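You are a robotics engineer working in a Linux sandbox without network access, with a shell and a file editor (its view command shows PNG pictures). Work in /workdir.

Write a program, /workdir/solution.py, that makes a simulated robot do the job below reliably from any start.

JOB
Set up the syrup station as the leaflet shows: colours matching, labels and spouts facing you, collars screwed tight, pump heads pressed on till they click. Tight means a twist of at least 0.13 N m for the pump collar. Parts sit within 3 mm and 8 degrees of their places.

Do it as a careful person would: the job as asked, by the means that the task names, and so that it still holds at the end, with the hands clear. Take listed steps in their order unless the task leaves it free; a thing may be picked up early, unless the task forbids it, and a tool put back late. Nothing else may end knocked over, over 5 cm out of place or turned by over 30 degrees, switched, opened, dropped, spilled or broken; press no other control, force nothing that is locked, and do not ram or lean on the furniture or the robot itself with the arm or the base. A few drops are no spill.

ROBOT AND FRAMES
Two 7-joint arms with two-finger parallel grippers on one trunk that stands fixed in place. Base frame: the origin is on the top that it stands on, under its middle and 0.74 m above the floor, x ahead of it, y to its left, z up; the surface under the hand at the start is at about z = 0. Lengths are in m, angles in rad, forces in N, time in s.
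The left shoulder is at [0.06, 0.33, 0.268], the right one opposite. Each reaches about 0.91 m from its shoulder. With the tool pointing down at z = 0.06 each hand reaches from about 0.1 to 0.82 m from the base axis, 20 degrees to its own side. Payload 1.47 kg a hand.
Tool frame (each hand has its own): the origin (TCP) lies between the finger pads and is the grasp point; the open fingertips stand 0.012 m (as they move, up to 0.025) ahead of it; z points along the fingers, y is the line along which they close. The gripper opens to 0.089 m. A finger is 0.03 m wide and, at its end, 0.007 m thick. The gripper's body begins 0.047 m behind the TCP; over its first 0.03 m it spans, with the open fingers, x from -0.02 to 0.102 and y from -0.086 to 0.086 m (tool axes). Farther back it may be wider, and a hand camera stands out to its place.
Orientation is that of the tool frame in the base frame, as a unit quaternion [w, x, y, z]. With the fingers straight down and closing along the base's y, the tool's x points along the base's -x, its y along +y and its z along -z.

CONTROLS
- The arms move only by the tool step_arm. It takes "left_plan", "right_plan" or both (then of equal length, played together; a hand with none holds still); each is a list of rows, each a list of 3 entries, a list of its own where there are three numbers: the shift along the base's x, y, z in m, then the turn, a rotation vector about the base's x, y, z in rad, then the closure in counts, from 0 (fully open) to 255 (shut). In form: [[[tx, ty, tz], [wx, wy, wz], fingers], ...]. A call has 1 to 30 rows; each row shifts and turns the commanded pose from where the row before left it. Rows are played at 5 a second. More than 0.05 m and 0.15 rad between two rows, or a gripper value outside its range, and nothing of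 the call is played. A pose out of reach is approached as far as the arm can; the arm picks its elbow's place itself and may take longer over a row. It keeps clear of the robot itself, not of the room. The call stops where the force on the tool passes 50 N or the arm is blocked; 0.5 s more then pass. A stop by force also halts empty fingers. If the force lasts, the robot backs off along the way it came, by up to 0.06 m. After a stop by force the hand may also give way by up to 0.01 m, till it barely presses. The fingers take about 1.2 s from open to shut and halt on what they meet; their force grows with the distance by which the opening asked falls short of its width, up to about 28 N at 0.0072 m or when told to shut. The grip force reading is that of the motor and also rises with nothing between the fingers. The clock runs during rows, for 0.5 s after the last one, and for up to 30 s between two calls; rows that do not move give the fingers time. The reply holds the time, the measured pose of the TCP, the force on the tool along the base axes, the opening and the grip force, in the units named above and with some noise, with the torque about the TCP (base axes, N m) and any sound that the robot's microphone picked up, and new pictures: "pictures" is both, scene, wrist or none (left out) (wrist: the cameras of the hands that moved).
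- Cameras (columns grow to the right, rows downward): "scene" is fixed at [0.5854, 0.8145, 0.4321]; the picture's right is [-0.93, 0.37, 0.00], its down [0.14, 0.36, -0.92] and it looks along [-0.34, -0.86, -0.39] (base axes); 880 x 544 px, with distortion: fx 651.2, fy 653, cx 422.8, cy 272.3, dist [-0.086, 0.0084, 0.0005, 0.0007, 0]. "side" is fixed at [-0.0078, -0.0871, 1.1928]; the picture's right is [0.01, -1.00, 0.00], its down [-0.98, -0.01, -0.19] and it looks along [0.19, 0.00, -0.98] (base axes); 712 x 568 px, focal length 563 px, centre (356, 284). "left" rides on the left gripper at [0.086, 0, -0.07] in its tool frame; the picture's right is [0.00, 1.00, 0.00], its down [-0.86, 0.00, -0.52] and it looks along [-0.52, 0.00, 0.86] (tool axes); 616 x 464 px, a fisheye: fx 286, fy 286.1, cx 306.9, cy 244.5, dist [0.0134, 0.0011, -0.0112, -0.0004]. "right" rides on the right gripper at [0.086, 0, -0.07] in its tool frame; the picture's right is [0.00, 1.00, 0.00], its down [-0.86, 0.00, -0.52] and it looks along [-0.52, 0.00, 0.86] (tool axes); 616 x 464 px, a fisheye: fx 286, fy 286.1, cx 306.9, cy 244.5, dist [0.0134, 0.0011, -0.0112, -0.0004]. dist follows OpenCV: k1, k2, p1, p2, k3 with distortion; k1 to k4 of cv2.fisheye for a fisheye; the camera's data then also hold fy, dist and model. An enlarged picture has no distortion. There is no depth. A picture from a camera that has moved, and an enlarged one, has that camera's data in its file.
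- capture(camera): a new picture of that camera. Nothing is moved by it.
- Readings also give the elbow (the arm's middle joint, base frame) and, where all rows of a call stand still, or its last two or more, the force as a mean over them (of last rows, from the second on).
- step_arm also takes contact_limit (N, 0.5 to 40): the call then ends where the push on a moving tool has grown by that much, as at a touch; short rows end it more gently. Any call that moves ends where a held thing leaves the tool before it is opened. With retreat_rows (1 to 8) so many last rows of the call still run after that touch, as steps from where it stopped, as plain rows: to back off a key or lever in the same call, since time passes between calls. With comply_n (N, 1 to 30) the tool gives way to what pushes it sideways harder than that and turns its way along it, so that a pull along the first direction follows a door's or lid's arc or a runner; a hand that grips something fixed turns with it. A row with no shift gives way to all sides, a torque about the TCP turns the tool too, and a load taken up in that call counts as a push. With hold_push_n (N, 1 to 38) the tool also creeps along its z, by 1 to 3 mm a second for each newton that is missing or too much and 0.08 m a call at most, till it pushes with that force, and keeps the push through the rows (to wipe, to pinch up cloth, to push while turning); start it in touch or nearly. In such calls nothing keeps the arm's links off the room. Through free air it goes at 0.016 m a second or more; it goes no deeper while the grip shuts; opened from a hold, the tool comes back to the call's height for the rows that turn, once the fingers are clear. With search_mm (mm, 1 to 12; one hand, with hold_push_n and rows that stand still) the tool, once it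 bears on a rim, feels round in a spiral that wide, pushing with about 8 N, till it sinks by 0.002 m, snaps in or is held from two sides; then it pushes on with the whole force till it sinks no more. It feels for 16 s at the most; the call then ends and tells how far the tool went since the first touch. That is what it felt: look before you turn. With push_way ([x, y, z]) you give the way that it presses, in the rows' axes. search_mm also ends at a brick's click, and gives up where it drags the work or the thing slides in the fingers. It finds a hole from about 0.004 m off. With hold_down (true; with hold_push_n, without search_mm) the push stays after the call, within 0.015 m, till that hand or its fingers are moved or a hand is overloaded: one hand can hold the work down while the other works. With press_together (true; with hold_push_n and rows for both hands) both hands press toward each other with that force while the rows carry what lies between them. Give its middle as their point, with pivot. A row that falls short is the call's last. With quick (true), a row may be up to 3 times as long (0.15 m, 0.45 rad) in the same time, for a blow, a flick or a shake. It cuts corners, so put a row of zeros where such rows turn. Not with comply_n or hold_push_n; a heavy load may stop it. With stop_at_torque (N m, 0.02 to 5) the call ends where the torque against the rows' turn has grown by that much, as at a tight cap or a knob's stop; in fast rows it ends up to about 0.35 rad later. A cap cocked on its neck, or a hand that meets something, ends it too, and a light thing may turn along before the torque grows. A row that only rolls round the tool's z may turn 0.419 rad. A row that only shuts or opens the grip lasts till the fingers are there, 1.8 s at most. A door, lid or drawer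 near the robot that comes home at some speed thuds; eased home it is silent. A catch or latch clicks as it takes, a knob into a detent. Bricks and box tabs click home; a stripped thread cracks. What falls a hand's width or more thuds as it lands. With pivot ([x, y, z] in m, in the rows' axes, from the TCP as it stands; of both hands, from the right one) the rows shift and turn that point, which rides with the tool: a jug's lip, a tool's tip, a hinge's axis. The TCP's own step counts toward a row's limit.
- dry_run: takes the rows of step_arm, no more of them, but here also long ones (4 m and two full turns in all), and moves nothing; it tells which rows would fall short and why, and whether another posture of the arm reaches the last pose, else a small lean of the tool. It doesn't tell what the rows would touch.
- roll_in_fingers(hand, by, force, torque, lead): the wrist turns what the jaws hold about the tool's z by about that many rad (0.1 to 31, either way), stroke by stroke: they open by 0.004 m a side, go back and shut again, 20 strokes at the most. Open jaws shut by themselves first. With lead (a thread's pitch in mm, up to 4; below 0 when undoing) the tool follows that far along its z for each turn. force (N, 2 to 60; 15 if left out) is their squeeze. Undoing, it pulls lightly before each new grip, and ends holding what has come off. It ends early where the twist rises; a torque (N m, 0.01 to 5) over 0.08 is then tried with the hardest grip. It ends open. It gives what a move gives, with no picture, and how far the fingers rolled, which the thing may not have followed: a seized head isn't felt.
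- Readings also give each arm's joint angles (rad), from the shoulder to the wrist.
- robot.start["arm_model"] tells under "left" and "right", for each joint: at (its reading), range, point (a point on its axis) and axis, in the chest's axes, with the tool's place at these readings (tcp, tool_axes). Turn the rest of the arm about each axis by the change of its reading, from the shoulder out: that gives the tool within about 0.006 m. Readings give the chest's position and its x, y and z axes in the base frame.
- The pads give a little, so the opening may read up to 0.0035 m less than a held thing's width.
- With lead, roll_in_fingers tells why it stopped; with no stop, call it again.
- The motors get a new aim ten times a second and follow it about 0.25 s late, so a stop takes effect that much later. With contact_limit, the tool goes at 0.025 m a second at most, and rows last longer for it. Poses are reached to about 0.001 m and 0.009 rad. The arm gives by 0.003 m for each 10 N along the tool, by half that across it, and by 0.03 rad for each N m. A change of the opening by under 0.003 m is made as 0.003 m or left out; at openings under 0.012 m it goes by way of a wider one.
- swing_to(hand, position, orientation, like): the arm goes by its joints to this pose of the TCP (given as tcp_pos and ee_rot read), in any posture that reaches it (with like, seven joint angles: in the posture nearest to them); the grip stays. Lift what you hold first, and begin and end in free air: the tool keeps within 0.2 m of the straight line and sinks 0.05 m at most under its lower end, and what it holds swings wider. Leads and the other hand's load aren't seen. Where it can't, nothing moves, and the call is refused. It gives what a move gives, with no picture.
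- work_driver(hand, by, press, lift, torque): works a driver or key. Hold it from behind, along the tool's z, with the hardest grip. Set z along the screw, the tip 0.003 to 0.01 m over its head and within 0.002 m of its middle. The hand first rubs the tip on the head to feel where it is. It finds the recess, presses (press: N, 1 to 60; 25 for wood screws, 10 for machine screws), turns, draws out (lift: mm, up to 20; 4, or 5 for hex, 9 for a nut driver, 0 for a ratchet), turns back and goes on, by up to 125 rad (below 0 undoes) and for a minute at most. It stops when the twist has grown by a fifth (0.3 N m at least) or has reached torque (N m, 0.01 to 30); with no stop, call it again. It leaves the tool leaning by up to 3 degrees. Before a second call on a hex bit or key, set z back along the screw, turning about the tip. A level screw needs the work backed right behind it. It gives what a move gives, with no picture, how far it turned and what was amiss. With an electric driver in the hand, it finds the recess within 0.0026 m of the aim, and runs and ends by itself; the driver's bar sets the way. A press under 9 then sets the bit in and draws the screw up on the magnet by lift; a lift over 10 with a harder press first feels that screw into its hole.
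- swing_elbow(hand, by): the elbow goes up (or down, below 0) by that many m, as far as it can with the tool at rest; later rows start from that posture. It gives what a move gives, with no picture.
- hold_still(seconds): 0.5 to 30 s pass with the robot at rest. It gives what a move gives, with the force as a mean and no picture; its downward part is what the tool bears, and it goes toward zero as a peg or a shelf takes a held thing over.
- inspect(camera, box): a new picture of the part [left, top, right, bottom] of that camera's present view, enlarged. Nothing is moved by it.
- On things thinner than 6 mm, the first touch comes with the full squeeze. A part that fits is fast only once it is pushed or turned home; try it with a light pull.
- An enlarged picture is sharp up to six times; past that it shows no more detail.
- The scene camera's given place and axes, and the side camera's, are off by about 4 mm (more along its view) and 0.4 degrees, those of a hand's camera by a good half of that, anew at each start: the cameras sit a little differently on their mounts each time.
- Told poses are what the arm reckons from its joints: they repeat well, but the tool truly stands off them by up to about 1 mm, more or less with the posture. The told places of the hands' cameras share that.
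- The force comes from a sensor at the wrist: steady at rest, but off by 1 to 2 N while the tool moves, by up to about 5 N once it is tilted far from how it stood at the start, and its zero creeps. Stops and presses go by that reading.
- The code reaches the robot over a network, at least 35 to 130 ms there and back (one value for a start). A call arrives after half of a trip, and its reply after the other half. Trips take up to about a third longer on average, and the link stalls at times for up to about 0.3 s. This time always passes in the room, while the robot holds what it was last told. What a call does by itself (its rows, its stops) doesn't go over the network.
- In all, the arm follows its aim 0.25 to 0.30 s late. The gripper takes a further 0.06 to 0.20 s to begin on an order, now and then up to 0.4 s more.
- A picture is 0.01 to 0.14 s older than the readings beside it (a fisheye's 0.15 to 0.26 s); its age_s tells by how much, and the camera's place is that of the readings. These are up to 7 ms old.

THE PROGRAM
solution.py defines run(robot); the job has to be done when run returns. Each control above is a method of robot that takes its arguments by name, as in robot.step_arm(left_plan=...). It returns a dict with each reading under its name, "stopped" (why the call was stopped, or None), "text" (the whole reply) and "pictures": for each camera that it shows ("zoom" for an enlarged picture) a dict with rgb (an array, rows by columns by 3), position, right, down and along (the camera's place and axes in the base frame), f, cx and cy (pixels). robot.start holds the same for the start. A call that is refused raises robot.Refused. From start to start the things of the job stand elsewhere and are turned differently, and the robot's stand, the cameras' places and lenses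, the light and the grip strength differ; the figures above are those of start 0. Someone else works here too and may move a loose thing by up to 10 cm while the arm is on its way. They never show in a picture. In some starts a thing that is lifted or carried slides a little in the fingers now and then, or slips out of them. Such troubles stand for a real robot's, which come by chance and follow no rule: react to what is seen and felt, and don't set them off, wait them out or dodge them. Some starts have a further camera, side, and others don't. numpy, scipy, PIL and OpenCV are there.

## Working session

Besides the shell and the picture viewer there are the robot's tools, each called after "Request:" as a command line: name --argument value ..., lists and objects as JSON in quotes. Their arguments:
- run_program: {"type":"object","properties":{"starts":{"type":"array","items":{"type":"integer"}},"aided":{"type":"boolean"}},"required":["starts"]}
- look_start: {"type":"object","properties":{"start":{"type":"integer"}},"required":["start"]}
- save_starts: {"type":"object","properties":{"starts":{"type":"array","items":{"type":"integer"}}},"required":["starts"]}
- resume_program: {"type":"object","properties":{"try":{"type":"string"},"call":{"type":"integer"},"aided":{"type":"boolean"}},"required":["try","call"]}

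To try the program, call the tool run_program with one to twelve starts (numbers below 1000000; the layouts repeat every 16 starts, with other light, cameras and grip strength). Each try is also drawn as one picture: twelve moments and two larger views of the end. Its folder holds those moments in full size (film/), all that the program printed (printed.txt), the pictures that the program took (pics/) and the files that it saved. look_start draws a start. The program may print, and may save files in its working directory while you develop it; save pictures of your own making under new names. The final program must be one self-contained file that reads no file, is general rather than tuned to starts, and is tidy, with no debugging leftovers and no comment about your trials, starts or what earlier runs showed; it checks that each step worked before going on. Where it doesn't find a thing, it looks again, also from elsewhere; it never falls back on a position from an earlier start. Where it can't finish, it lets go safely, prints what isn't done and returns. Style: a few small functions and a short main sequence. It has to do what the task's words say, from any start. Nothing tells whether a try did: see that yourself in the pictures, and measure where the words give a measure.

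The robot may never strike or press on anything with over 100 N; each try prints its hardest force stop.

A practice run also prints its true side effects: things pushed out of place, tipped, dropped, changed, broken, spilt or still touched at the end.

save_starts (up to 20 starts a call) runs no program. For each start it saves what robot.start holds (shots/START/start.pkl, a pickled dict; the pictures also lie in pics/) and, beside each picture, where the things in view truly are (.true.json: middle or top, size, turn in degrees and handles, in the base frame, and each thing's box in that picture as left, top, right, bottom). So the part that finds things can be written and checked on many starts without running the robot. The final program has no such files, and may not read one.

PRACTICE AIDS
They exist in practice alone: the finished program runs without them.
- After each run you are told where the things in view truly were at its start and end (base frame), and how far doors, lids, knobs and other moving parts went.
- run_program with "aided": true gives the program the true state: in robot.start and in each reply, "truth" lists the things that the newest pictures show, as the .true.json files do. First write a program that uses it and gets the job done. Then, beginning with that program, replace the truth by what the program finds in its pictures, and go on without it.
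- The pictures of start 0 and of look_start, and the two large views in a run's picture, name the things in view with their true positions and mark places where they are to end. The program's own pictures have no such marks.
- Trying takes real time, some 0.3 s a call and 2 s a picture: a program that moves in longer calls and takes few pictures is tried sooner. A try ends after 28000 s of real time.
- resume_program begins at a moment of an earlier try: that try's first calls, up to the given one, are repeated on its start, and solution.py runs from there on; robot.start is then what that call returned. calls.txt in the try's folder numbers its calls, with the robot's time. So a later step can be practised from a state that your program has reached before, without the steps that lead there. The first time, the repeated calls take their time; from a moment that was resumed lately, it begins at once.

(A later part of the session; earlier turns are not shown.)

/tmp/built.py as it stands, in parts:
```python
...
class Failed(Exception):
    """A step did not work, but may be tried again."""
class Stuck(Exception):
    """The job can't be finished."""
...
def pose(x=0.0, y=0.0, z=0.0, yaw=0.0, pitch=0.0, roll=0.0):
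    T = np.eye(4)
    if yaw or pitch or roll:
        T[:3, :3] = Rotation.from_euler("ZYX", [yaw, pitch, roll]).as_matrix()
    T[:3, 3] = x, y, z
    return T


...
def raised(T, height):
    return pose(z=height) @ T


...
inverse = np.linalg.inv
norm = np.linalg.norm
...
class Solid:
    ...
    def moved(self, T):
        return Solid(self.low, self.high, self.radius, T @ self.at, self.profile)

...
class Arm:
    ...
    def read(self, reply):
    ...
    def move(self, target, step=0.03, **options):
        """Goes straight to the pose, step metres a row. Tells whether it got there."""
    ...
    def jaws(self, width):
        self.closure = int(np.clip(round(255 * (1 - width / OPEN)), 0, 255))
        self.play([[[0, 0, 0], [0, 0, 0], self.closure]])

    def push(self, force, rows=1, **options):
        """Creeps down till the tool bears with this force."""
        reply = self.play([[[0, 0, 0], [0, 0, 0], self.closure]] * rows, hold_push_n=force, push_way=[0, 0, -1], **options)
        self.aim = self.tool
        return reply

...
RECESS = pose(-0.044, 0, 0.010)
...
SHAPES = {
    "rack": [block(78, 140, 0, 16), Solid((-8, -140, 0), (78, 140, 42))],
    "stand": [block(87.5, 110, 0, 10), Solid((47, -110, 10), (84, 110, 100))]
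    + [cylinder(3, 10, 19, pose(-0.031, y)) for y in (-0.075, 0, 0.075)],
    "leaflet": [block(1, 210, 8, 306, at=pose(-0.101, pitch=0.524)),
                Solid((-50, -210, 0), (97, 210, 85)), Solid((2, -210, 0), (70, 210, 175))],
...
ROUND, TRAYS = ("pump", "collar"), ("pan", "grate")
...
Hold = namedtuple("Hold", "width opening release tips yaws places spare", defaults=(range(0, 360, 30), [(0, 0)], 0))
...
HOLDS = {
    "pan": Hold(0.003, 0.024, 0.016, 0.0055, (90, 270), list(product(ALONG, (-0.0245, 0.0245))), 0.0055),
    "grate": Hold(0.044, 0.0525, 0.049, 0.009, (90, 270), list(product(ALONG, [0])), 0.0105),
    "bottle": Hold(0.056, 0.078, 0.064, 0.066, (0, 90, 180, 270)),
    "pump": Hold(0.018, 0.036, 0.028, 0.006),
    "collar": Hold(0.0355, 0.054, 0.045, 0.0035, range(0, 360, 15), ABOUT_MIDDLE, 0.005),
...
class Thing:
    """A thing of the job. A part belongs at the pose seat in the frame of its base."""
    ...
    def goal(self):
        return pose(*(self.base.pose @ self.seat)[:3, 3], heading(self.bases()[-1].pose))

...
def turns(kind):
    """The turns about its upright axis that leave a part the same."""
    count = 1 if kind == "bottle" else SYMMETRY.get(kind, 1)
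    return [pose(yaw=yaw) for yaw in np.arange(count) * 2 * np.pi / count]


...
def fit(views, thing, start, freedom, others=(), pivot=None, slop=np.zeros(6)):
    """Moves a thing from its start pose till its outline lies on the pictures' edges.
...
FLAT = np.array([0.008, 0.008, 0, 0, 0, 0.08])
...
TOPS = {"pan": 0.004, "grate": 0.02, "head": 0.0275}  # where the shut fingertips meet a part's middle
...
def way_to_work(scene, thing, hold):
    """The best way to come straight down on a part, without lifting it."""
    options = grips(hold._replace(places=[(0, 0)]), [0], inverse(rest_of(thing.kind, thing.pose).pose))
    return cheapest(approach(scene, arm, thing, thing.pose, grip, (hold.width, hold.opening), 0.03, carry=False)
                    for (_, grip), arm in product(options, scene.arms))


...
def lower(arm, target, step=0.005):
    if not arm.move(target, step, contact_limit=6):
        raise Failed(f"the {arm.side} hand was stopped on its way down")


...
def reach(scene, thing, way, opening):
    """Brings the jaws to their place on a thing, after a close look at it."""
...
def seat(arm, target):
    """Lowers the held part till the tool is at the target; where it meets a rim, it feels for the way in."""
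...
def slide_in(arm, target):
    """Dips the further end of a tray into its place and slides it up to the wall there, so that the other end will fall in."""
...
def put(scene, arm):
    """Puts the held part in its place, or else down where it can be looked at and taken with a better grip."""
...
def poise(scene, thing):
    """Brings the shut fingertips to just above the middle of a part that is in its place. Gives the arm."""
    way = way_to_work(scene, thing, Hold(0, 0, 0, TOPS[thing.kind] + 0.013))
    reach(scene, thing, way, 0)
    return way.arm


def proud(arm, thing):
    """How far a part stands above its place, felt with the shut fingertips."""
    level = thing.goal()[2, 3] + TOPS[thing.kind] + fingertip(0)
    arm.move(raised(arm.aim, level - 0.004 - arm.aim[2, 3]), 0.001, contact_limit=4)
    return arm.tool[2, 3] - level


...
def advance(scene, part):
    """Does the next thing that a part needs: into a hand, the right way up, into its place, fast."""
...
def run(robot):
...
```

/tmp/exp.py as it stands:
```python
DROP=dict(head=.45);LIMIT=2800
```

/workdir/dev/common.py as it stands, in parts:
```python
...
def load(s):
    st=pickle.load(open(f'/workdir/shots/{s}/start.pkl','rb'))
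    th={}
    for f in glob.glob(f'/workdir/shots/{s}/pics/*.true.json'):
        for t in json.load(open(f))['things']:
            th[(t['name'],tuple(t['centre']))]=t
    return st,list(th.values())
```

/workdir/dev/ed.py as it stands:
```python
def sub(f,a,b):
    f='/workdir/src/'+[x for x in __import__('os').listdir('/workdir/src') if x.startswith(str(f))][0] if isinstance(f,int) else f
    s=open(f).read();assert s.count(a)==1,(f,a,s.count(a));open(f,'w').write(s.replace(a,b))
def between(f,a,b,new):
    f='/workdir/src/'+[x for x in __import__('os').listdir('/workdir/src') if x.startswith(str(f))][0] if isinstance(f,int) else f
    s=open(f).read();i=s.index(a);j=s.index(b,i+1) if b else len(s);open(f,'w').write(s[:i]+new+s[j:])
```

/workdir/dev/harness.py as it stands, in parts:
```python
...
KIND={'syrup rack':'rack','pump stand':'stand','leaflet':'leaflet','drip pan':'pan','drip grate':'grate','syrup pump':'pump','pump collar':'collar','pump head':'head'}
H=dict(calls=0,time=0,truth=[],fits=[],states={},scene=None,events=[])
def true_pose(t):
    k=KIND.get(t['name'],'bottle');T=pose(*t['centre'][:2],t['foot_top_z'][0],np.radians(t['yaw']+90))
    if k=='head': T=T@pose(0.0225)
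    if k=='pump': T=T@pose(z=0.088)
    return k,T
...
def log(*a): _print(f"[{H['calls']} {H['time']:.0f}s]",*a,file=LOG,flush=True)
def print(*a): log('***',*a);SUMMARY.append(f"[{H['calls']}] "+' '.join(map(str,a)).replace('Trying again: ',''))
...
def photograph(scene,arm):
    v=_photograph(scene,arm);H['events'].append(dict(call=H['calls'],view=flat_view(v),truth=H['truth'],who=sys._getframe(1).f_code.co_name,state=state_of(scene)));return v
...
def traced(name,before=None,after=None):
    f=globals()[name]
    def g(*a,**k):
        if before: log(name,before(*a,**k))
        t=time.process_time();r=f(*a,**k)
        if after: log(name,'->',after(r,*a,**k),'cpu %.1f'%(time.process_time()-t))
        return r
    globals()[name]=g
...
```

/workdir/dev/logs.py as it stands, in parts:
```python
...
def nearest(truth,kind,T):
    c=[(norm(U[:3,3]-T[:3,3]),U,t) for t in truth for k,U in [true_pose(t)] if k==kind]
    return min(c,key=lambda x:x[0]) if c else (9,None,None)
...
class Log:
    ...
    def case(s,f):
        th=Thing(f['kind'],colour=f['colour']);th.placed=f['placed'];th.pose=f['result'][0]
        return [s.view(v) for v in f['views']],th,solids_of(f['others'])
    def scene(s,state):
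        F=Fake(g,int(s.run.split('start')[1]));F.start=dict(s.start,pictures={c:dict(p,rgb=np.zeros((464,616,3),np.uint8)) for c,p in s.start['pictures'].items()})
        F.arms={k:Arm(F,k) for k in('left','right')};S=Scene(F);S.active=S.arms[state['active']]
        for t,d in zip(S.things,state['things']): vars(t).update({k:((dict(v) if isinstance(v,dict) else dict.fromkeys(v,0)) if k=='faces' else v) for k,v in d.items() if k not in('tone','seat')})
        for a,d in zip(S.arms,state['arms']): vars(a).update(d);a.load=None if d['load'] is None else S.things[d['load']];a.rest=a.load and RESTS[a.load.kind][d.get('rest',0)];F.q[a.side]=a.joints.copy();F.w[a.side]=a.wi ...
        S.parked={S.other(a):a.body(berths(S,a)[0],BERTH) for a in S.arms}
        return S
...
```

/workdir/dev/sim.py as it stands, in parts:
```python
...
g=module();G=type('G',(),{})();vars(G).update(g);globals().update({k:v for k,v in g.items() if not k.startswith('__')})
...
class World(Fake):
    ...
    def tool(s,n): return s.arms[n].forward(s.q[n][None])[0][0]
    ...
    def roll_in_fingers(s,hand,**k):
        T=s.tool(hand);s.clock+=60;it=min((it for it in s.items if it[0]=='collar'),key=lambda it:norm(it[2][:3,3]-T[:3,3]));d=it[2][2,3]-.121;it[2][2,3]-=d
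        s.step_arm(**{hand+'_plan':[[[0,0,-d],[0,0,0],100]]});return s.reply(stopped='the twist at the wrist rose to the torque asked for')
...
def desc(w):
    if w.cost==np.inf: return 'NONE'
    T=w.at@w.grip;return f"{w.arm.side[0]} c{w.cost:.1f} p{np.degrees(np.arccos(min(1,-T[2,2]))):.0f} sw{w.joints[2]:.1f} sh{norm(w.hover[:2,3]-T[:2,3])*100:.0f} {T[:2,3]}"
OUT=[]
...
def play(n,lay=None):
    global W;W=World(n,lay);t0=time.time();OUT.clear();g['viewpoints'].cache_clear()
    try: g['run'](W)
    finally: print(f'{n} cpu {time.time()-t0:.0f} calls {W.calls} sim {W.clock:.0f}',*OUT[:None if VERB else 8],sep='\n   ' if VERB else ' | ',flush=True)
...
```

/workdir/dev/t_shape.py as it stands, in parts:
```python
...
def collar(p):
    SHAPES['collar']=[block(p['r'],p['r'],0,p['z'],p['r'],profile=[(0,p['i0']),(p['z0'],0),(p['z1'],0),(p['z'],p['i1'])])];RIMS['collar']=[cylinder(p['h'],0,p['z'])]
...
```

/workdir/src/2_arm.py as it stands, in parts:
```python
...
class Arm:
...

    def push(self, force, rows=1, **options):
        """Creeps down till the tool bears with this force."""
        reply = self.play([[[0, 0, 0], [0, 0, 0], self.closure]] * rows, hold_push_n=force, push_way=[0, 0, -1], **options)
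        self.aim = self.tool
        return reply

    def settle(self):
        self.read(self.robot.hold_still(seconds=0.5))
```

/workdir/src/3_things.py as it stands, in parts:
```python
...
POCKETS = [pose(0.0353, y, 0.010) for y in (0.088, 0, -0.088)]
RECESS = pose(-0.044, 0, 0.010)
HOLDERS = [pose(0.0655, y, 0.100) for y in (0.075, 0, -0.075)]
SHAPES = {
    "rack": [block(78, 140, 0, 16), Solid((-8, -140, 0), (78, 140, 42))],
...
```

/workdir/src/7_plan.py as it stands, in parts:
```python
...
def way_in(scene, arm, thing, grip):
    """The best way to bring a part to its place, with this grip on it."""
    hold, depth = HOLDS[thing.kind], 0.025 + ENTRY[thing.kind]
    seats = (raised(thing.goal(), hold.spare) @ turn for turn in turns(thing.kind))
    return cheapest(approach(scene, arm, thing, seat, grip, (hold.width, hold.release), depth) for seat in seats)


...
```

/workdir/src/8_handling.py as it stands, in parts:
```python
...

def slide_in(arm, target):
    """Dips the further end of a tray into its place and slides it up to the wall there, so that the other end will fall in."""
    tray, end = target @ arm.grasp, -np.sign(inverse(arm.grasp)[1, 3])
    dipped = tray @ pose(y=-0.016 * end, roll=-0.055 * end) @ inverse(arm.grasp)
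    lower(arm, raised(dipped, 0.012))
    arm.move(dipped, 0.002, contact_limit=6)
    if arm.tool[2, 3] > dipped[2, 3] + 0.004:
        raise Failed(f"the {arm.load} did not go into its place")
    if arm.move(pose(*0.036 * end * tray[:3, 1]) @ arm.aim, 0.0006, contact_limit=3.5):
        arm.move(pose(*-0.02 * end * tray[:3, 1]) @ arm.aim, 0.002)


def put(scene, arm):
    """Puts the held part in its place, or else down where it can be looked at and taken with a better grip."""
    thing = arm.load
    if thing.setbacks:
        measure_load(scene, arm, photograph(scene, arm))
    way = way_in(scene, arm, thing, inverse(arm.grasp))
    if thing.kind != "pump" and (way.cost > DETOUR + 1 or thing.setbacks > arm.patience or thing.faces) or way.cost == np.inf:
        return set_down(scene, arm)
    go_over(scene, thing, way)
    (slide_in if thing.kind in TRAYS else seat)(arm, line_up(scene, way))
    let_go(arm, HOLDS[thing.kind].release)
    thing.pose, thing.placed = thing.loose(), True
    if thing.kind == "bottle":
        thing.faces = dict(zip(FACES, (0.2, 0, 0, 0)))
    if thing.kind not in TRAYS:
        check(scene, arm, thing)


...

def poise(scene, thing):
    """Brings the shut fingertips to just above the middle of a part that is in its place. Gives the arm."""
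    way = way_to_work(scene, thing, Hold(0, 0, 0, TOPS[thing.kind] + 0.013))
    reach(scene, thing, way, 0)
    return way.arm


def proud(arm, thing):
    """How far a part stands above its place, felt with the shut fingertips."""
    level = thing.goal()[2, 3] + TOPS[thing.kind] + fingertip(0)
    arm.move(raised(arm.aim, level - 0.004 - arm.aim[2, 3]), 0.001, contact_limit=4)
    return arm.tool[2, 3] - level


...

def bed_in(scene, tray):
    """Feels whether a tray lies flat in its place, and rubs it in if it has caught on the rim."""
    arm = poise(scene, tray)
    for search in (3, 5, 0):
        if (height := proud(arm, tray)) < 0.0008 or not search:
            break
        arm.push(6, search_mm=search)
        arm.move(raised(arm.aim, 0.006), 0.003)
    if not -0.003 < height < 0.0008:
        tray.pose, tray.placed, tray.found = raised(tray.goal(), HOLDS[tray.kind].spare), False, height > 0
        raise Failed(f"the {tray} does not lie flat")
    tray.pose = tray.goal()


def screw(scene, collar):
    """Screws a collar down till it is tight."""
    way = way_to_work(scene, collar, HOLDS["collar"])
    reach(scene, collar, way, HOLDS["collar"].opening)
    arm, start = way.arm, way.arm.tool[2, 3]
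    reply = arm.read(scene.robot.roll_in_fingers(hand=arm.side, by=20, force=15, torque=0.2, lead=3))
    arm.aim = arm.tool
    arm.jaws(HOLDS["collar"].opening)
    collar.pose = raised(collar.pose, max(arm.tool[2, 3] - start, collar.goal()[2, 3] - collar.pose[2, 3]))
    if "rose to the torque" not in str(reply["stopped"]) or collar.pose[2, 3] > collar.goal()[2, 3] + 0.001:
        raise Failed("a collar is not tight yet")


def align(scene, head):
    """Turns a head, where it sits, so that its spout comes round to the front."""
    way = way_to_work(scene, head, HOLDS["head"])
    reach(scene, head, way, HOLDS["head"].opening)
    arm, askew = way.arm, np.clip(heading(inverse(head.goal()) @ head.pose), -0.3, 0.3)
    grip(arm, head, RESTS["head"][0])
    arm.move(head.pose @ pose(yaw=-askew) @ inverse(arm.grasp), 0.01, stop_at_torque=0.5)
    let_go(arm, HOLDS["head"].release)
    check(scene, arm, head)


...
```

```bash
. /workdir/dev/env; cd /workdir; cat > /tmp/a.py <<'E'
import sys;sys.path.insert(0,'/workdir/dev')
from logs import *
for L in (Log(r.split('/')[-2]) for r in sorted(glob.glob('/workdir/runs/03[246]_*/log.pkl'))):
    out=[];seen=set()
    for f in L.fits:
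        if f['kind']=='rack' and 'poise' in f['who']+['']and f['call'] not in seen or f['kind']=='rack' and 'reach' in f['who'] and f['call'] not in seen:
            seen.add(f['call'])
            st=L.states[max(k for k in L.states if k<f['call'])]
            T={t['kind']:t for t in st['things']}
            kind='grate' if T['pan']['done'] else 'pan'
            if T['grate']['done'] or len(out)>=3: continue
            try: views,th,others=L.case(f)
            except KeyError: continue
            rack=f['result'][0];goal=rack@RECESS@pose(z=.004*(kind=='grate'))
            tr=Thing(kind);d,U,t=nearest(f['truth'],kind,goal)
            R=[s.moved(rack) for s in SHAPES['rack'][1:]]
            P,share,_=fit(views,tr,goal,FLAT/2,R)
            o=(inverse(goal)@P)[:2,3]*1e3
            _,RU,_=nearest(f['truth'],'rack',rack)
            to=(inverse(RU@RECESS)@U)[:2,3]*1e3 if U is not None and RU is not None else None
            out.append(f"{kind[0]} {share:.2f} {o} true {to} t{t and t['tilt']}")
    print(L.run[:3],L.run[9:],' | '.join(out))
E
timeout 550 python /tmp/a.py
```

```text
032 33 p 1.00 [-0.2 -0.8] true [ 0.2 -1.4] t0 | p 0.99 [-0.7 -0.4] true [ 0.2 -1.4] t0 | g 0.50 [-0.   5.3] true [-0.5 -2.1] t0
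032 34 p 0.96 [ 1. -1.] true [1. 1.] t0 | p 0.75 [0.3 2.3] true [1. 1.] t0 | g 0.46 [ 3.  -3.1] true [0. 3.] t17
032 35 p 0.94 [ 0.5 -0.5] true [1. 1.] t0 | p 0.90 [-0.4  2. ] true [1. 1.] t0 | g 0.72 [ 2.1 -1.5] true [ 1. -2.] t0
032 38 
032 41 p 0.96 [0.6 1.5] true [1. 1.] t0 | p 0.81 [-0.3  2.3] true [1. 1.] t0 | g 0.72 [1.1 2. ] true [1. 2.] t0
032 42 
032 45 p 0.95 [ 0.5 -0.9] true [1. 1.] t0 | p 0.83 [-0.2  2.6] true [1. 1.] t0 | g 0.58 [ 0.6 -7.7] true [ 0. -2.] t3
032 47 
034 49 p 0.98 [ 0.2 -0.6] true [ 0.2 -1.4] t0 | p 0.91 [-0.7 -0.6] true [ 0.2 -1.4] t0 | g 0.62 [0.1 4.7] true [-0.5 -2.1] t0
034 50 p 0.89 [ 0.8 -0.9] true [1. 1.] t0 | p 0.78 [0.1 1.8] true [1. 1.] t0 | g 0.75 [1.8 1.7] true [0. 2.] t0
034 51 p 0.80 [0.4 0.5] true [1. 1.] t0 | p 0.99 [-0.  -0.3] true [1. 1.] t0 | g 0.52 [ 1.2 -8.2] true [ 1. -2.] t3
034 53 p 1.00 [0.8 1.7] true [0.9 2.1] t0 | p 0.95 [0.1 1.9] true [0.9 2.1] t0 | g 0.46 [-0.1 -3.8] true [0.2 2.8] t0
034 54 p 0.81 [1.  2.4] true [0. 1.] t7 | p 0.66 [-0.7  1.8] true [0. 1.] t7 | g 0.73 [1.1 1.7] true [-1.  2.] t0
034 58 p 0.88 [0.2 2. ] true [0. 1.] t0 | p 0.86 [-0.3  2.2] true [0. 1.] t0 | g 0.70 [0.3 1.8] true [1. 2.] t0
034 61 p 0.82 [ 0.9 -0.8] true [1. 1.] t0 | p 0.90 [0.1 2. ] true [1. 1.] t0 | g 0.66 [0.9 2.1] true [1. 2.] t0
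034 63 p 0.80 [ 0.4 -0.3] true [ 0. -1.] t0 | p 0.77 [-0.2 -0.2] true [ 0. -1.] t0 | g 0.41 [0.7 0.3] true [ 0. -5.] t3
036 66 p 0.79 [ 0.2 -1.1] true [ 1.  -0.2] t0 | p 0.98 [ 0.2 -1.4] true [ 1.  -0.2] t0 | g 0.63 [ 1.4 -2.9] true [ -1.2 -10.2] t3
036 67 p 0.92 [ 0.6 -2.1] true [1. 1.] t0 | p 0.97 [0.3 0.1] true [1. 1.] t0 | g 0.79 [2.  1.9] true [1. 2.] t0
036 69 p 0.98 [0.5 1.5] true [0.2 1.4] t0 | p 0.92 [-0.1  1.3] true [0.2 1.4] t0 | g 0.61 [-1.1  2.2] true [0.2 1.4] t0
036 71 p 0.76 [ 0.5 -1.5] true [ 1. -1.] t0 | p 0.77 [ 0.5 -1.5] true [ 1. -1.] t0 | g 0.63 [ 2.1 -1. ] true [ 0. -2.] t0
036 72 p 0.71 [0.5 2.4] true [1. 1.] t0 | p 0.95 [-0.2  2.5] true [1. 1.] t0 | g 0.55 [6.9 4.9] true [106. 227.] t0
036 74 p 0.98 [1.2 1.8] true [1. 1.] t0 | p 0.80 [0.6 1.9] true [1. 1.] t0 | g 0.77 [2.  1.9] true [1. 2.] t0
036 75 p 0.68 [ 0.5 -1.8] true [ 1. -1.] t0 | p 0.83 [ 0.2 -2. ] true [ 1. -1.] t0 | g 0.49 [-1.6  3. ] true [-3. -2.] t17
036 79 p 0.58 [5.9 0.3] true [191. -54.] t0 | p 0.58 [-0.3 -0.9] true [ 0. -1.] t0 | p 0.96 [ 0.1 -0.9] true [ 0. -1.] t0
```

```bash
. /workdir/dev/env; cd /workdir; cat dev/sim.py; cat dev/fake.py | head -120; cat dev/ed.py dev/build.sh dev/drop.py
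```

```text
"""offline end-to-end run: kinematic fake + vision stubbed by truth. usage: sim.py verbose layouts..."""
from fake import *
import time,builtins
np.set_printoptions(precision=2,suppress=True,linewidth=200)
g=module();G=type('G',(),{})();vars(G).update(g);globals().update({k:v for k,v in g.items() if not k.startswith('__')})
LAY=pickle.load(open('/workdir/dev/layouts.pkl','rb'))
class World(Fake):
    def __init__(s,n,lay=None):
        super().__init__(g,n);s.items=[[k,c,T.copy()] for k,c,T in lay or LAY[n]];s.held={};s.widths={};s.clock=0
        cs=iter(COLOURS)
        for it in s.items:
            if it[0]=='head': it[1]=next(cs)
    def tool(s,n): return s.arms[n].forward(s.q[n][None])[0][0]
    def reply(s,**k):
        for n,(it,grasp) in s.held.items(): it[2]=s.tool(n)@grasp
        return super().reply(**k)
    def swing_to(s,hand,position,orientation,like):
        s.clock+=2+np.abs(np.array(like)-s.q[hand]).max();return super().swing_to(hand,position,orientation,like)
    def step_arm(s,**k):
        extra={};n=[n for n in s.arms if n+'_plan' in k][0];T=s.tool(n);c=k[n+'_plan'][0][2]
        under=[it for it in s.items if it[0] in TOPS and norm(it[2][:2,3]-T[:2,3])<.01 and s.w[n]<.002 and n not in s.held]
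        top=max([it[2][2,3]+TOPS[it[0]]+.025 for it in under],default=-1)
        if 'search_mm' in k: k={n+'_plan':[[[0,0,-.003],[0,0,0],c]]}
        elif 'hold_push_n' in k:
            for it in under: it[2][2,3]=.1595;extra=dict(heard='snap')
            k={n+'_plan':[[[0,0,.1595+.0525-T[2,3]],[0,0,0],c]]}
        elif T[2,3]+sum(r[0][2] for r in k[n+'_plan'])<top: k={n+'_plan':[[[0,0,top-T[2,3]],[0,0,0],c]]};extra=dict(stopped='touch')
        super().step_arm(**k)
        for n in s.arms:
            if n+'_plan' not in k: continue
            rows=k[n+'_plan'];s.clock+=.8+sum(max(.2,norm(r[0])/.025*('contact_limit' in k)) for r in rows);T=s.tool(n)
            if n in s.held:
                it=s.held[n][0];w=s.widths[n]
                if s.w[n]>w:
                    del s.held[n];rest=rest_of(it[0],it[2]).pose;hs=np.array(dict(pan=[0,.01],grate=[0,.014],pump=[.1,.132],collar=[0,.127],head=[0,.163]).get(it[0],[0,.01]))
                    if not s.held: it[2][2,3]=hs[np.abs(hs-it[2][2,3]).argmin()] if upright(rest) else rest[2,3]
                else: s.w[n]=w
            elif not np.any(rows[0][0]) and not np.any(rows[0][1]):
                tip=apply(T,np.array([[0,0,.018]]));d,it=min(((gap(apply(inverse(it[2]),tip),SHAPES[it[0]])[0],it) for it in s.items if it[0] in HOLDS),key=lambda x:x[0])
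                w=HOLDS[it[0]].width if (inverse(it[2])@T)[2,2]<-.6 else rest_of(it[0],it[2]).hold.width
                if d<.012 and s.w[n]<w: s.held[n]=it,inverse(T)@it[2];s.w[n]=s.widths[n]=w
        return s.reply(**extra)
    def roll_in_fingers(s,hand,**k):
        T=s.tool(hand);s.clock+=60;it=min((it for it in s.items if it[0]=='collar'),key=lambda it:norm(it[2][:3,3]-T[:3,3]));d=it[2][2,3]-.121;it[2][2,3]-=d
        s.step_arm(**{hand+'_plan':[[[0,0,-d],[0,0,0],100]]});return s.reply(stopped='the twist at the wrist rose to the torque asked for')
    def inspect(s,camera,box): return dict(pictures={'zoom':s.capture(camera)['pictures'][camera]})
W=None
def candidates(thing): return [it[2] for it in W.items if it[0]==thing.kind and it[1]==thing.colour]
def fit(views,thing,start,freedom,others=(),pivot=None,slop=None):
    n=SYMMETRY.get(thing.kind,1)*(30 if SYMMETRY.get(thing.kind)==12 else 1)
    for T in candidates(thing):
        if norm(T[:3,3]-start[:3,3])<max(3*freedom[0],.005) and (thing.placed or views[-1].shows(apply(T,skin_of(thing.kind)),others).mean()>.1):
            T=min((T@pose(yaw=y) for y in np.arange(n)*2*np.pi/n),key=lambda U:norm(U-start))
            if not misfit(T,start,1,.5): return T,.9,np.eye(4)
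    return start,0.,np.eye(4)
def spots(scene,view,thing,rest):
    out=[];others=scene.cover(thing)
    for T in candidates(thing):
        if norm(T[:3,3]-view.eye)<.66 and view.shows(apply(T,skin_of(thing.kind)),others).mean()>.6:
            r=rest_of(thing.kind,T).pose
            if upright(rest) and abs(T[2,2])>.7: out.append(pose(*T[:2,3],0,heading(T)+(np.pi/2 if thing.kind=='bottle' else 0)))
            elif r is rest: out.append(T)
    return out
def label_contrast(view,b,turn): return 1.3*any(it[0]=='bottle' and not misfit(it[2],b.pose@pose(yaw=turn),.02,.3) for it in W.items)-.2
g.update(is_dark=lambda view,T:any(it[0]=="grate" and norm(it[2][:2,3]-T[:2,3])<.03 for it in W.items),fit=fit,spots=spots,label_contrast=label_contrast)
def desc(w):
    if w.cost==np.inf: return 'NONE'
    T=w.at@w.grip;return f"{w.arm.side[0]} c{w.cost:.1f} p{np.degrees(np.arccos(min(1,-T[2,2]))):.0f} sw{w.joints[2]:.1f} sh{norm(w.hover[:2,3]-T[:2,3])*100:.0f} {T[:2,3]}"
OUT=[]
def go_over(S,t,w,*a):
    if VERB or w.cost>4.5: OUT.append(f'{t}: {desc(w)}')
    return G.go_over(S,t,w,*a)
def travel(S,a,q):
    ok=G.travel(S,a,q)
    if not ok and VERB: OUT.append(f'no travel {a.side} {a.joints} -> {q}')
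    return ok
g['travel']=travel;g['go_over']=go_over;g['print']=lambda *a:OUT.append(' '.join(map(str,a)).replace('Trying again','!'))
def play(n,lay=None):
    global W;W=World(n,lay);t0=time.time();OUT.clear();g['viewpoints'].cache_clear()
    try: g['run'](W)
    finally: print(f'{n} cpu {time.time()-t0:.0f} calls {W.calls} sim {W.clock:.0f}',*OUT[:None if VERB else 8],sep='\n   ' if VERB else ' | ',flush=True)
VERB=0
if __name__=='__main__':
    VERB=int(sys.argv[1])
    for n in sys.argv[2:]: play(int(n))
"""Kinematic stand-in for the robot, for testing planning logic offline."""
import sys,glob,pickle,numpy as np
sys.path.insert(0,'/workdir/dev')
from common import load
from scipy.spatial.transform import Rotation
def module(*extra):
    g={};src=''.join(open(f).read() for f in sorted(glob.glob('/workdir/src/[0-9]*.py'))+list(extra))
    open('/tmp/built.py','w').write(src)
    exec(compile(src,'/tmp/built.py','exec'),g);return g
class Fake:
    class Refused(Exception): pass
    def __init__(s,g,n,things=None):
        s.g=g;st,th=load(n%16);s.things=things or th;s.start=dict(st,truth=s.things)
        s.arms={k:g['Arm'](s,k) for k in('left','right')};s.q={k:a.joints.copy() for k,a in s.arms.items()};s.w={'left':.0888,'right':.0888};s.calls=0;s.path=0
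    def reply(s,**k):
        r=dict(stopped=None,text='',truth=s.things,pictures={},time=0.);s.calls+=1
        for n,a in s.arms.items():
            T=a.forward(s.q[n][None])[0][0]
            r[n+'_tcp_pos']=T[:3,3];r[n+'_ee_rot']=np.roll(Rotation.from_matrix(T[:3,:3]).as_quat(),1);r[n+'_joint angles']=s.q[n].copy();r[n+'_gripper_width']=s.w[n];r[n+'_contact_force']=[0,0,0]
        return dict(r,**k)
    def hold_still(s,seconds): return s.reply()
    def swing_to(s,hand,position,orientation,like):
        s.path+=np.abs(np.array(like)-s.q[hand]).max();s.q[hand]=np.array(like);return s.reply()
    def dry_run(s,**k): return dict(text='every row is in reach')
    def step_arm(s,**k):
        for n,a in s.arms.items():
            if n+'_plan' not in k: continue
            T=a.forward(s.q[n][None])[0][0]
            for d,w,c in k[n+'_plan']:
                T[:3,3]+=d;T[:3,:3]=Rotation.from_rotvec(w).as_matrix()@T[:3,:3];s.w[n]=.0888*(1-c/255)
            s.q[n]=a.solve(T[None],s.q[n][None])[0][0]
        return s.reply()
    def capture(s,camera):
        if camera not in s.arms: return s.reply()
        a=s.arms[camera];C=a.forward(s.q[camera][None])[0][0]@a.mount
        return s.reply(pictures={camera:dict(a.lens,right=C[:3,0],down=C[:3,1],along=C[:3,2],position=C[:3,3])})
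    def inspect(s,camera,box): return s.reply(pictures={'zoom':{}})
def sub(f,a,b):
    f='/workdir/src/'+[x for x in __import__('os').listdir('/workdir/src') if x.startswith(str(f))][0] if isinstance(f,int) else f
    s=open(f).read();assert s.count(a)==1,(f,a,s.count(a));open(f,'w').write(s.replace(a,b))
def between(f,a,b,new):
    f='/workdir/src/'+[x for x in __import__('os').listdir('/workdir/src') if x.startswith(str(f))][0] if isinstance(f,int) else f
    s=open(f).read();i=s.index(a);j=s.index(b,i+1) if b else len(s);open(f,'w').write(s[:i]+new+s[j:])
#!/bin/sh
cd /workdir && cat src/[0-9]*.py "$@" > solution.py && python -c "import ast;ast.parse(open('solution.py').read())" && wc -l solution.py

# ---- dev: lets each part of the kinds in DROP fall once, from a random height of its first lift
DROPPED=set();_withdraw=withdraw;DR=np.random.default_rng()
def withdraw(arm):
    t=arm.load
    if t and arm.way_out and t not in DROPPED and upright(arm.rest.pose) and DR.random()<DROP.get(t.kind,0):
        h=DR.uniform(*dict(bottle=(.025,.07),pump=(.03,.15)).get(t.kind,(.04,.19)));log('DROP',t,'from %.0f'%(h*1e3))
        arm.move(raised(arm.aim,h),.01);c=arm.closure;arm.jaws(arm.rest.hold.opening);arm.jaws(max(arm.rest.hold.width-.012,0))
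    if t: DROPPED.add(t)
    _withdraw(arm)
```

```bash
. /workdir/dev/env; cd /workdir
cat > /tmp/e.py <<'E'
import sys;sys.path.insert(0,'/workdir/dev')
from ed import *
sub(7,'''    seats = (raised(thing.goal(), hold.spare) @ turn for turn in turns(thing.kind))
''','''    lean = pose(0.003, pitch=-0.15) if thing.kind == "grate" else np.eye(4)  # its front runner is to hang into the pan
    seats = (raised(thing.goal(), hold.spare) @ lean @ turn for turn in turns(thing.kind))
''')
between(8,'def slide_in','def put(','''def slide_in(arm, target):
    """Dips the further end of a tray into its place and slides it up to the wall there, so that the other end will fall in.

    The grate is then laid on the pan's back rim and drawn forward off it.
    """
    tray, end, grate = target @ arm.grasp, -np.sign(inverse(arm.grasp)[1, 3]), arm.load.kind == "grate"
    along, back = end * tray[:3, 1], arm.load.goal()[:3, 0]
    dipped = tray @ pose(0, -0.016 * end, 0.005 * grate, roll=-0.055 * end) @ inverse(arm.grasp)
    lower(arm, raised(dipped, 0.012))
    arm.move(dipped, 0.002, contact_limit=6)
    if arm.tool[2, 3] > dipped[2, 3] + 0.004:
        raise Failed(f"the {arm.load} did not go into its place")
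    arm.move(pose(*0.03 * along) @ arm.aim, 0.0006, contact_limit=3.5)
    if grate:
        slid = (arm.aim - dipped)[:3, 3] @ along - 0.016
        arm.move(pose(*slid * along) @ raised(target, -0.002), 0.0015, contact_limit=6)
        arm.move(pose(*-0.0048 * back - 0.0018 * along) @ arm.aim, 0.001)


''')
between(8,'def poise','def proud','''def poise(scene, thing):
    """Brings the shut fingertips to just above the middle of a part that is in its place. Gives the arm."""
    hold = Hold(0, 0, 0, TOPS[thing.kind] + 0.016)
    way = way_to_work(scene, thing, hold._replace(yaws=(90, 270)) if thing.kind in TRAYS else hold)
    reach(scene, thing, way, 0)
    return way.arm


''')
between(8,'def bed_in','def screw','''def downhill(arm, tray, above):
    """The shift that takes a tray off the rim on which it has caught: toward the side or end that is felt to be lower."""
    corners, axes, heights = np.array(list(product((-1, 1), repeat=2))), tray.goal()[:3, :2], []
    for corner in corners:
        start = pose(*axes @ (corner * [0.008, 0.04])) @ above
        lower(arm, start)
        heights.append(proud(arm, tray))
        arm.move(start, 0.005)
    rises = heights @ corners
    return axes @ (-np.sign(rises) * (np.abs(rises) == np.abs(rises).max()) * [0.003, 0.008])


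def bed_in(scene, tray):
    """Feels whether a tray lies flat in its place, and drags it in if it has caught on a rim."""
    arm = poise(scene, tray)
    above = arm.aim
    for _ in range(5):
        if (height := proud(arm, tray)) < 0.0008:
            break
        arm.move(above, 0.005)
        shift = downhill(arm, tray, above)
        lower(arm, above)
        proud(arm, tray)
        arm.push(5, 4)
        arm.push(5, 8, shift / 8)
        arm.move(raised(arm.aim, 0.008), 0.004)
        arm.move(above, 0.005)
    if not -0.003 < height < 0.0008:
        tray.pose, tray.placed, tray.found = raised(tray.goal(), HOLDS[tray.kind].spare), False, height > 0
        raise Failed(f"the {tray} does not lie flat")
    tray.pose = tray.goal()


''')
between(2,'    def push','    def settle','''    def push(self, force, rows=1, step=np.zeros(3), **options):
        """Creeps down till the tool bears with this force, and shifts it by the step in each row."""
        reply = self.play([[step.tolist(), [0, 0, 0], self.closure]] * rows, hold_push_n=force, push_way=[0, 0, -1], **options)
        self.aim = self.tool
        return reply

''')
between(8,'    arm, start = way.arm','def align','''    arm = way.arm
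    reply = arm.read(scene.robot.roll_in_fingers(hand=arm.side, by=20, force=15, torque=0.2, lead=1000 * LEAD))
    arm.aim = arm.tool
    arm.jaws(HOLDS["collar"].opening)
    left = collar.pose[2, 3] - collar.goal()[2, 3] - LEAD * reply["fingers rolled"] / (2 * np.pi)
    collar.pose = raised(collar.pose, collar.goal()[2, 3] + max(left, 0) - collar.pose[2, 3])
    if "rose to the torque" not in str(reply["stopped"]) or left > 0.0005:
        raise Failed("a collar is not tight yet")


''')
sub(3,'''RECESS = pose(-0.044, 0, 0.010)
''','''RECESS = pose(-0.044, 0, 0.010)
LEAD = 0.003  # of a collar's thread
''')
sub('/workdir/dev/sim.py',"return s.reply(stopped='the twist at the wrist rose to the torque asked for')","return s.reply(stopped='the twist at the wrist rose to the torque asked for',**{'fingers rolled':12.4})")
E
python /tmp/e.py; cat > dev/t_poise.py <<'E'
"""ways for the trays in all layouts, from truth"""
import sys;sys.path.insert(0,'/workdir/dev')
from sim import *
import sim
def stop(scene,part):
    if part.kind=='bottle': raise Stuck('x')
    return G.advance(scene,part)
g['advance']=stop
def go_over(S,t,w,*a):
    OUT.append(f'{t}: {desc(w)[:-14]}');return G.go_over(S,t,w,*a)
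g['go_over']=go_over;g['print']=lambda *a:OUT.append(a[0]) if 'Trying' in a[0] else 0
for n in sys.argv[1:]: play(int(n))
E
timeout 570 python dev/t_poise.py 0 1 2 3 4 5 6 7 8 9 10 11 12 13 14 15 | sed -e 's/sw-\?[0-9.]* sh[0-9]* *//g' -e 's/cpu.*sim [0-9]* //' -e 's/grate/G/g' -e 's/pan/P/g'
```

```text
0 | P: r c1.0 p0 sw0.0 s | P: r c0.6 p0 | P: l c0.0 p0 | Trying again: the P does not lie flat
1 | P: l c0.7 p0 sw0.0 s | P: l c0.5 p0 sw0.0 s | P: r c0.0 p0 sw0.0 s | Trying again: the P does not lie flat
2 | P: l c2.0 p0 sw0.0 s | P: l c0.0 p0 | P: l c0.9 p0 | Trying again: the P does not lie flat
3 | P: r c0.9 p0 sw0.0 s | P: r c0.4 p0 | P: l c0.0 p0 | Trying again: the P does not lie flat
4 | P: r c1.5 p0 sw-0.5 s | P: r c0.1 p0 | P: l c0.0 p0 | Trying again: the P does not lie flat
5 | P: l c0.9 p0 sw0.0 s | P: l c0.7 p0 sw0.0 s | P: r c0.0 p0 sw0.0 s | Trying again: the P does not lie flat
6 | P: l c3.3 p0 sw0.0 s | P: l c1.2 p0 sw0.0 s | P: r c0.0 p0 sw0.0 s | Trying again: the P does not lie flat
7 | P: r c1.1 p0 sw0.0 s | P: r c0.1 p0 | P: l c0.0 p0 | Trying again: the P does not lie flat
8 | P: l c5.1 p14 sw0.0 s | P: l c1.2 p14 sw0.0 s | P: r c2.6 p0 sw-0.5 s | Trying again: the P does not lie flat
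9 | P: l c3.2 p0 sw0.0 s | P: l c1.2 p0 sw0.0 s | P: r c0.0 p0 sw0.0 s | Trying again: the P does not lie flat
10 | P: l c2.7 p0 sw0.0 s | P: l c0.7 p0 sw0.0 s | P: r c0.0 p0 sw0.0 s | Trying again: the P does not lie flat
11 | P: l c5.5 p0 sw0.5 s | P: l c1.5 p0 | P: l c3.1 p0 | Trying again: the P does not lie flat
```

```bash
. /workdir/dev/env; cd /workdir; cat > /tmp/e.py <<'E'
import sys;sys.path.insert(0,'/workdir/dev')
from ed import *
sub('/workdir/dev/sim.py',"                else: s.w[n]=w\n","""                    seat=[x[2] for x in s.items if x[0]=='rack'][0]@RECESS@pose(z=.004*(it[0]=='grate'))
                    if it[0] in TRAYS and norm(seat[:3,3]-it[2][:3,3])<.02: it[2]=seat
                else: s.w[n]=w
""")
E
python /tmp/e.py; timeout 570 python dev/t_poise.py 0 1 2 3 4 5 6 7 8 9 10 11 12 13 14 15 | sed -e 's/ sw[-0-9.]* \?[sh0-9]* *//g' -e 's/cpu.*sim [0-9]* //' -e 's/grate/G/g' -e 's/pan/P/g'
```

```text
0 | P: r c1.0 p0| P: r c0.6 p0| P: l c0.0 p0| G: r c1.0 p0| G: r c0.3 p9| G: l c0.0 p0
1 | P: l c0.7 p0| P: l c0.5 p0| P: r c0.0 p0| G: l c1.3 p0| G: l c0.6 p9| G: r c0.0 p0
2 | P: l c2.0 p0| P: l c0.0 p0| P: l c0.9 p0| G: l c0.6 p0| G: l c0.0 p9| G: l c0.9 p0
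3 | P: r c0.9 p0| P: r c0.4 p0| P: l c0.0 p0| G: l c1.6 p0| G: l c0.1 p9| G: r c0.0 p0
4 | P: r c1.5 p0| P: r c0.1 p0| P: l c0.0 p0| G: l c0.9 p0| G: l c0.0 p9| G: r c0.1 p0
5 | P: l c0.9 p0| P: l c0.7 p0| P: r c0.0 p0| G: l c1.7 p0| G: l c0.8 p9| G: r c0.0 p0
6 | P: l c3.3 p0| P: l c1.2 p0| P: r c0.0 p0| G: l c3.4 p0| G: l c1.3 p9| G: r c0.0 p0
7 | P: r c1.1 p0| P: r c0.1 p0| P: l c0.0 p0| G: r c0.8 p0| G: r c0.3 p9| G: l c0.0 p0
8 | P: l c5.1 p14| P: l c1.2 p14| P: r c2.6 p0| G: l c6.8 p23| G: l c1.5 p24| G: r c2.6 p0
9 | P: l c3.2 p0| P: l c1.2 p0| P: r c0.0 p0| G: l c2.5 p0| G: l c1.3 p9| G: r c0.0 p0
10 | P: l c2.7 p0| P: l c0.7 p0| P: r c0.0 p0| G: l c3.1 p0| G: l c0.7 p9| G: r c0.0 p0
11 | P: l c5.5 p0| P: l c1.5 p0| P: l c3.1 p0| G: l c2.8 p0| G: l c1.9 p9| G: l c2.9 p0
12 | P: l c3.4 p0| P: l c1.3 p0| P: r c0.0 p0| G: l c2.6 p0| G: l c1.3 p9| G: r c0.0 p0
13 | P: l c3.4 p0| P: l c1.2 p0| P: r c0.0 p0| G: l c2.6 p0| G: l c1.3 p9| G: r c0.0 p0
14 | P: l c2.9 p0| P: l c1.3 p0| P: r c0.0 p0| G: l c2.7 p0| G: l c1.3 p9| G: r c0.0 p0
15 | P: l c3.4 p0| P: l c1.5 p0| P: r c0.0 p0| G: l c2.2 p0| G: l c0.5 p9| G: r c0.0 p0
```

```bash
. /workdir/dev/env; cd /workdir; cat > dev/misdrop.py <<'E'

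# ---- dev: trays only; kinds in MISDROP are let go off their place, others get a vision error
DR=np.random.default_rng();_slide_in=slide_in;DONE=set()
def slide_in(arm,target):
    t=arm.load;G=t.goal()
    if t in DONE: return _slide_in(arm,target)
    DONE.add(t)
    if t.kind in MISDROP:
        a,b=(.0035,.008) if t.kind=='pan' else (.004,.012);o=[(a,0),(-a,0),(0,b),(0,-b)][DR.integers(4)];log('MISDROP',t,o)
        flat=G@pose(*o,HOLDS[t.kind].spare+.003);flat=min((flat,flat@pose(yaw=np.pi)),key=lambda T:norm(T-target@arm.grasp))
        lower(arm,raised(flat@inverse(arm.grasp),.01));arm.move(flat@inverse(arm.grasp),.002,contact_limit=5);return
    if t.kind=='grate':
        e=DR.choice([-.002,0,.002]),DR.uniform(-.006,.006),0,DR.uniform(-.007,.007);log('ERROR',np.array(e)*1e3)
        target=G@pose(*e)@inverse(G)@target
    _slide_in(arm,target)
traced('downhill',None,lambda r,a,t,x:f"{t.goal()[:3,:3].T@r*1e3}")
def STOP(scene,part):
    if part.kind=='bottle':
        photograph(scene,scene.active);T={KIND.get(t['name']):t for t in H['truth']};R=true_pose(T['rack'])[1]@RECESS
        print('END',*[f"{k} {(inverse(R)@true_pose(T[k])[1])[:3,3]*1e3} t{T[k]['tilt']}" for k in('pan','grate') if k in T]);return True
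LIMIT=900
E
echo "MISDROP=['pan']" > /tmp/exp.py; dev/build.sh dev/harness.py dev/misdrop.py /tmp/exp.py
```

```text
1894 solution.py
```

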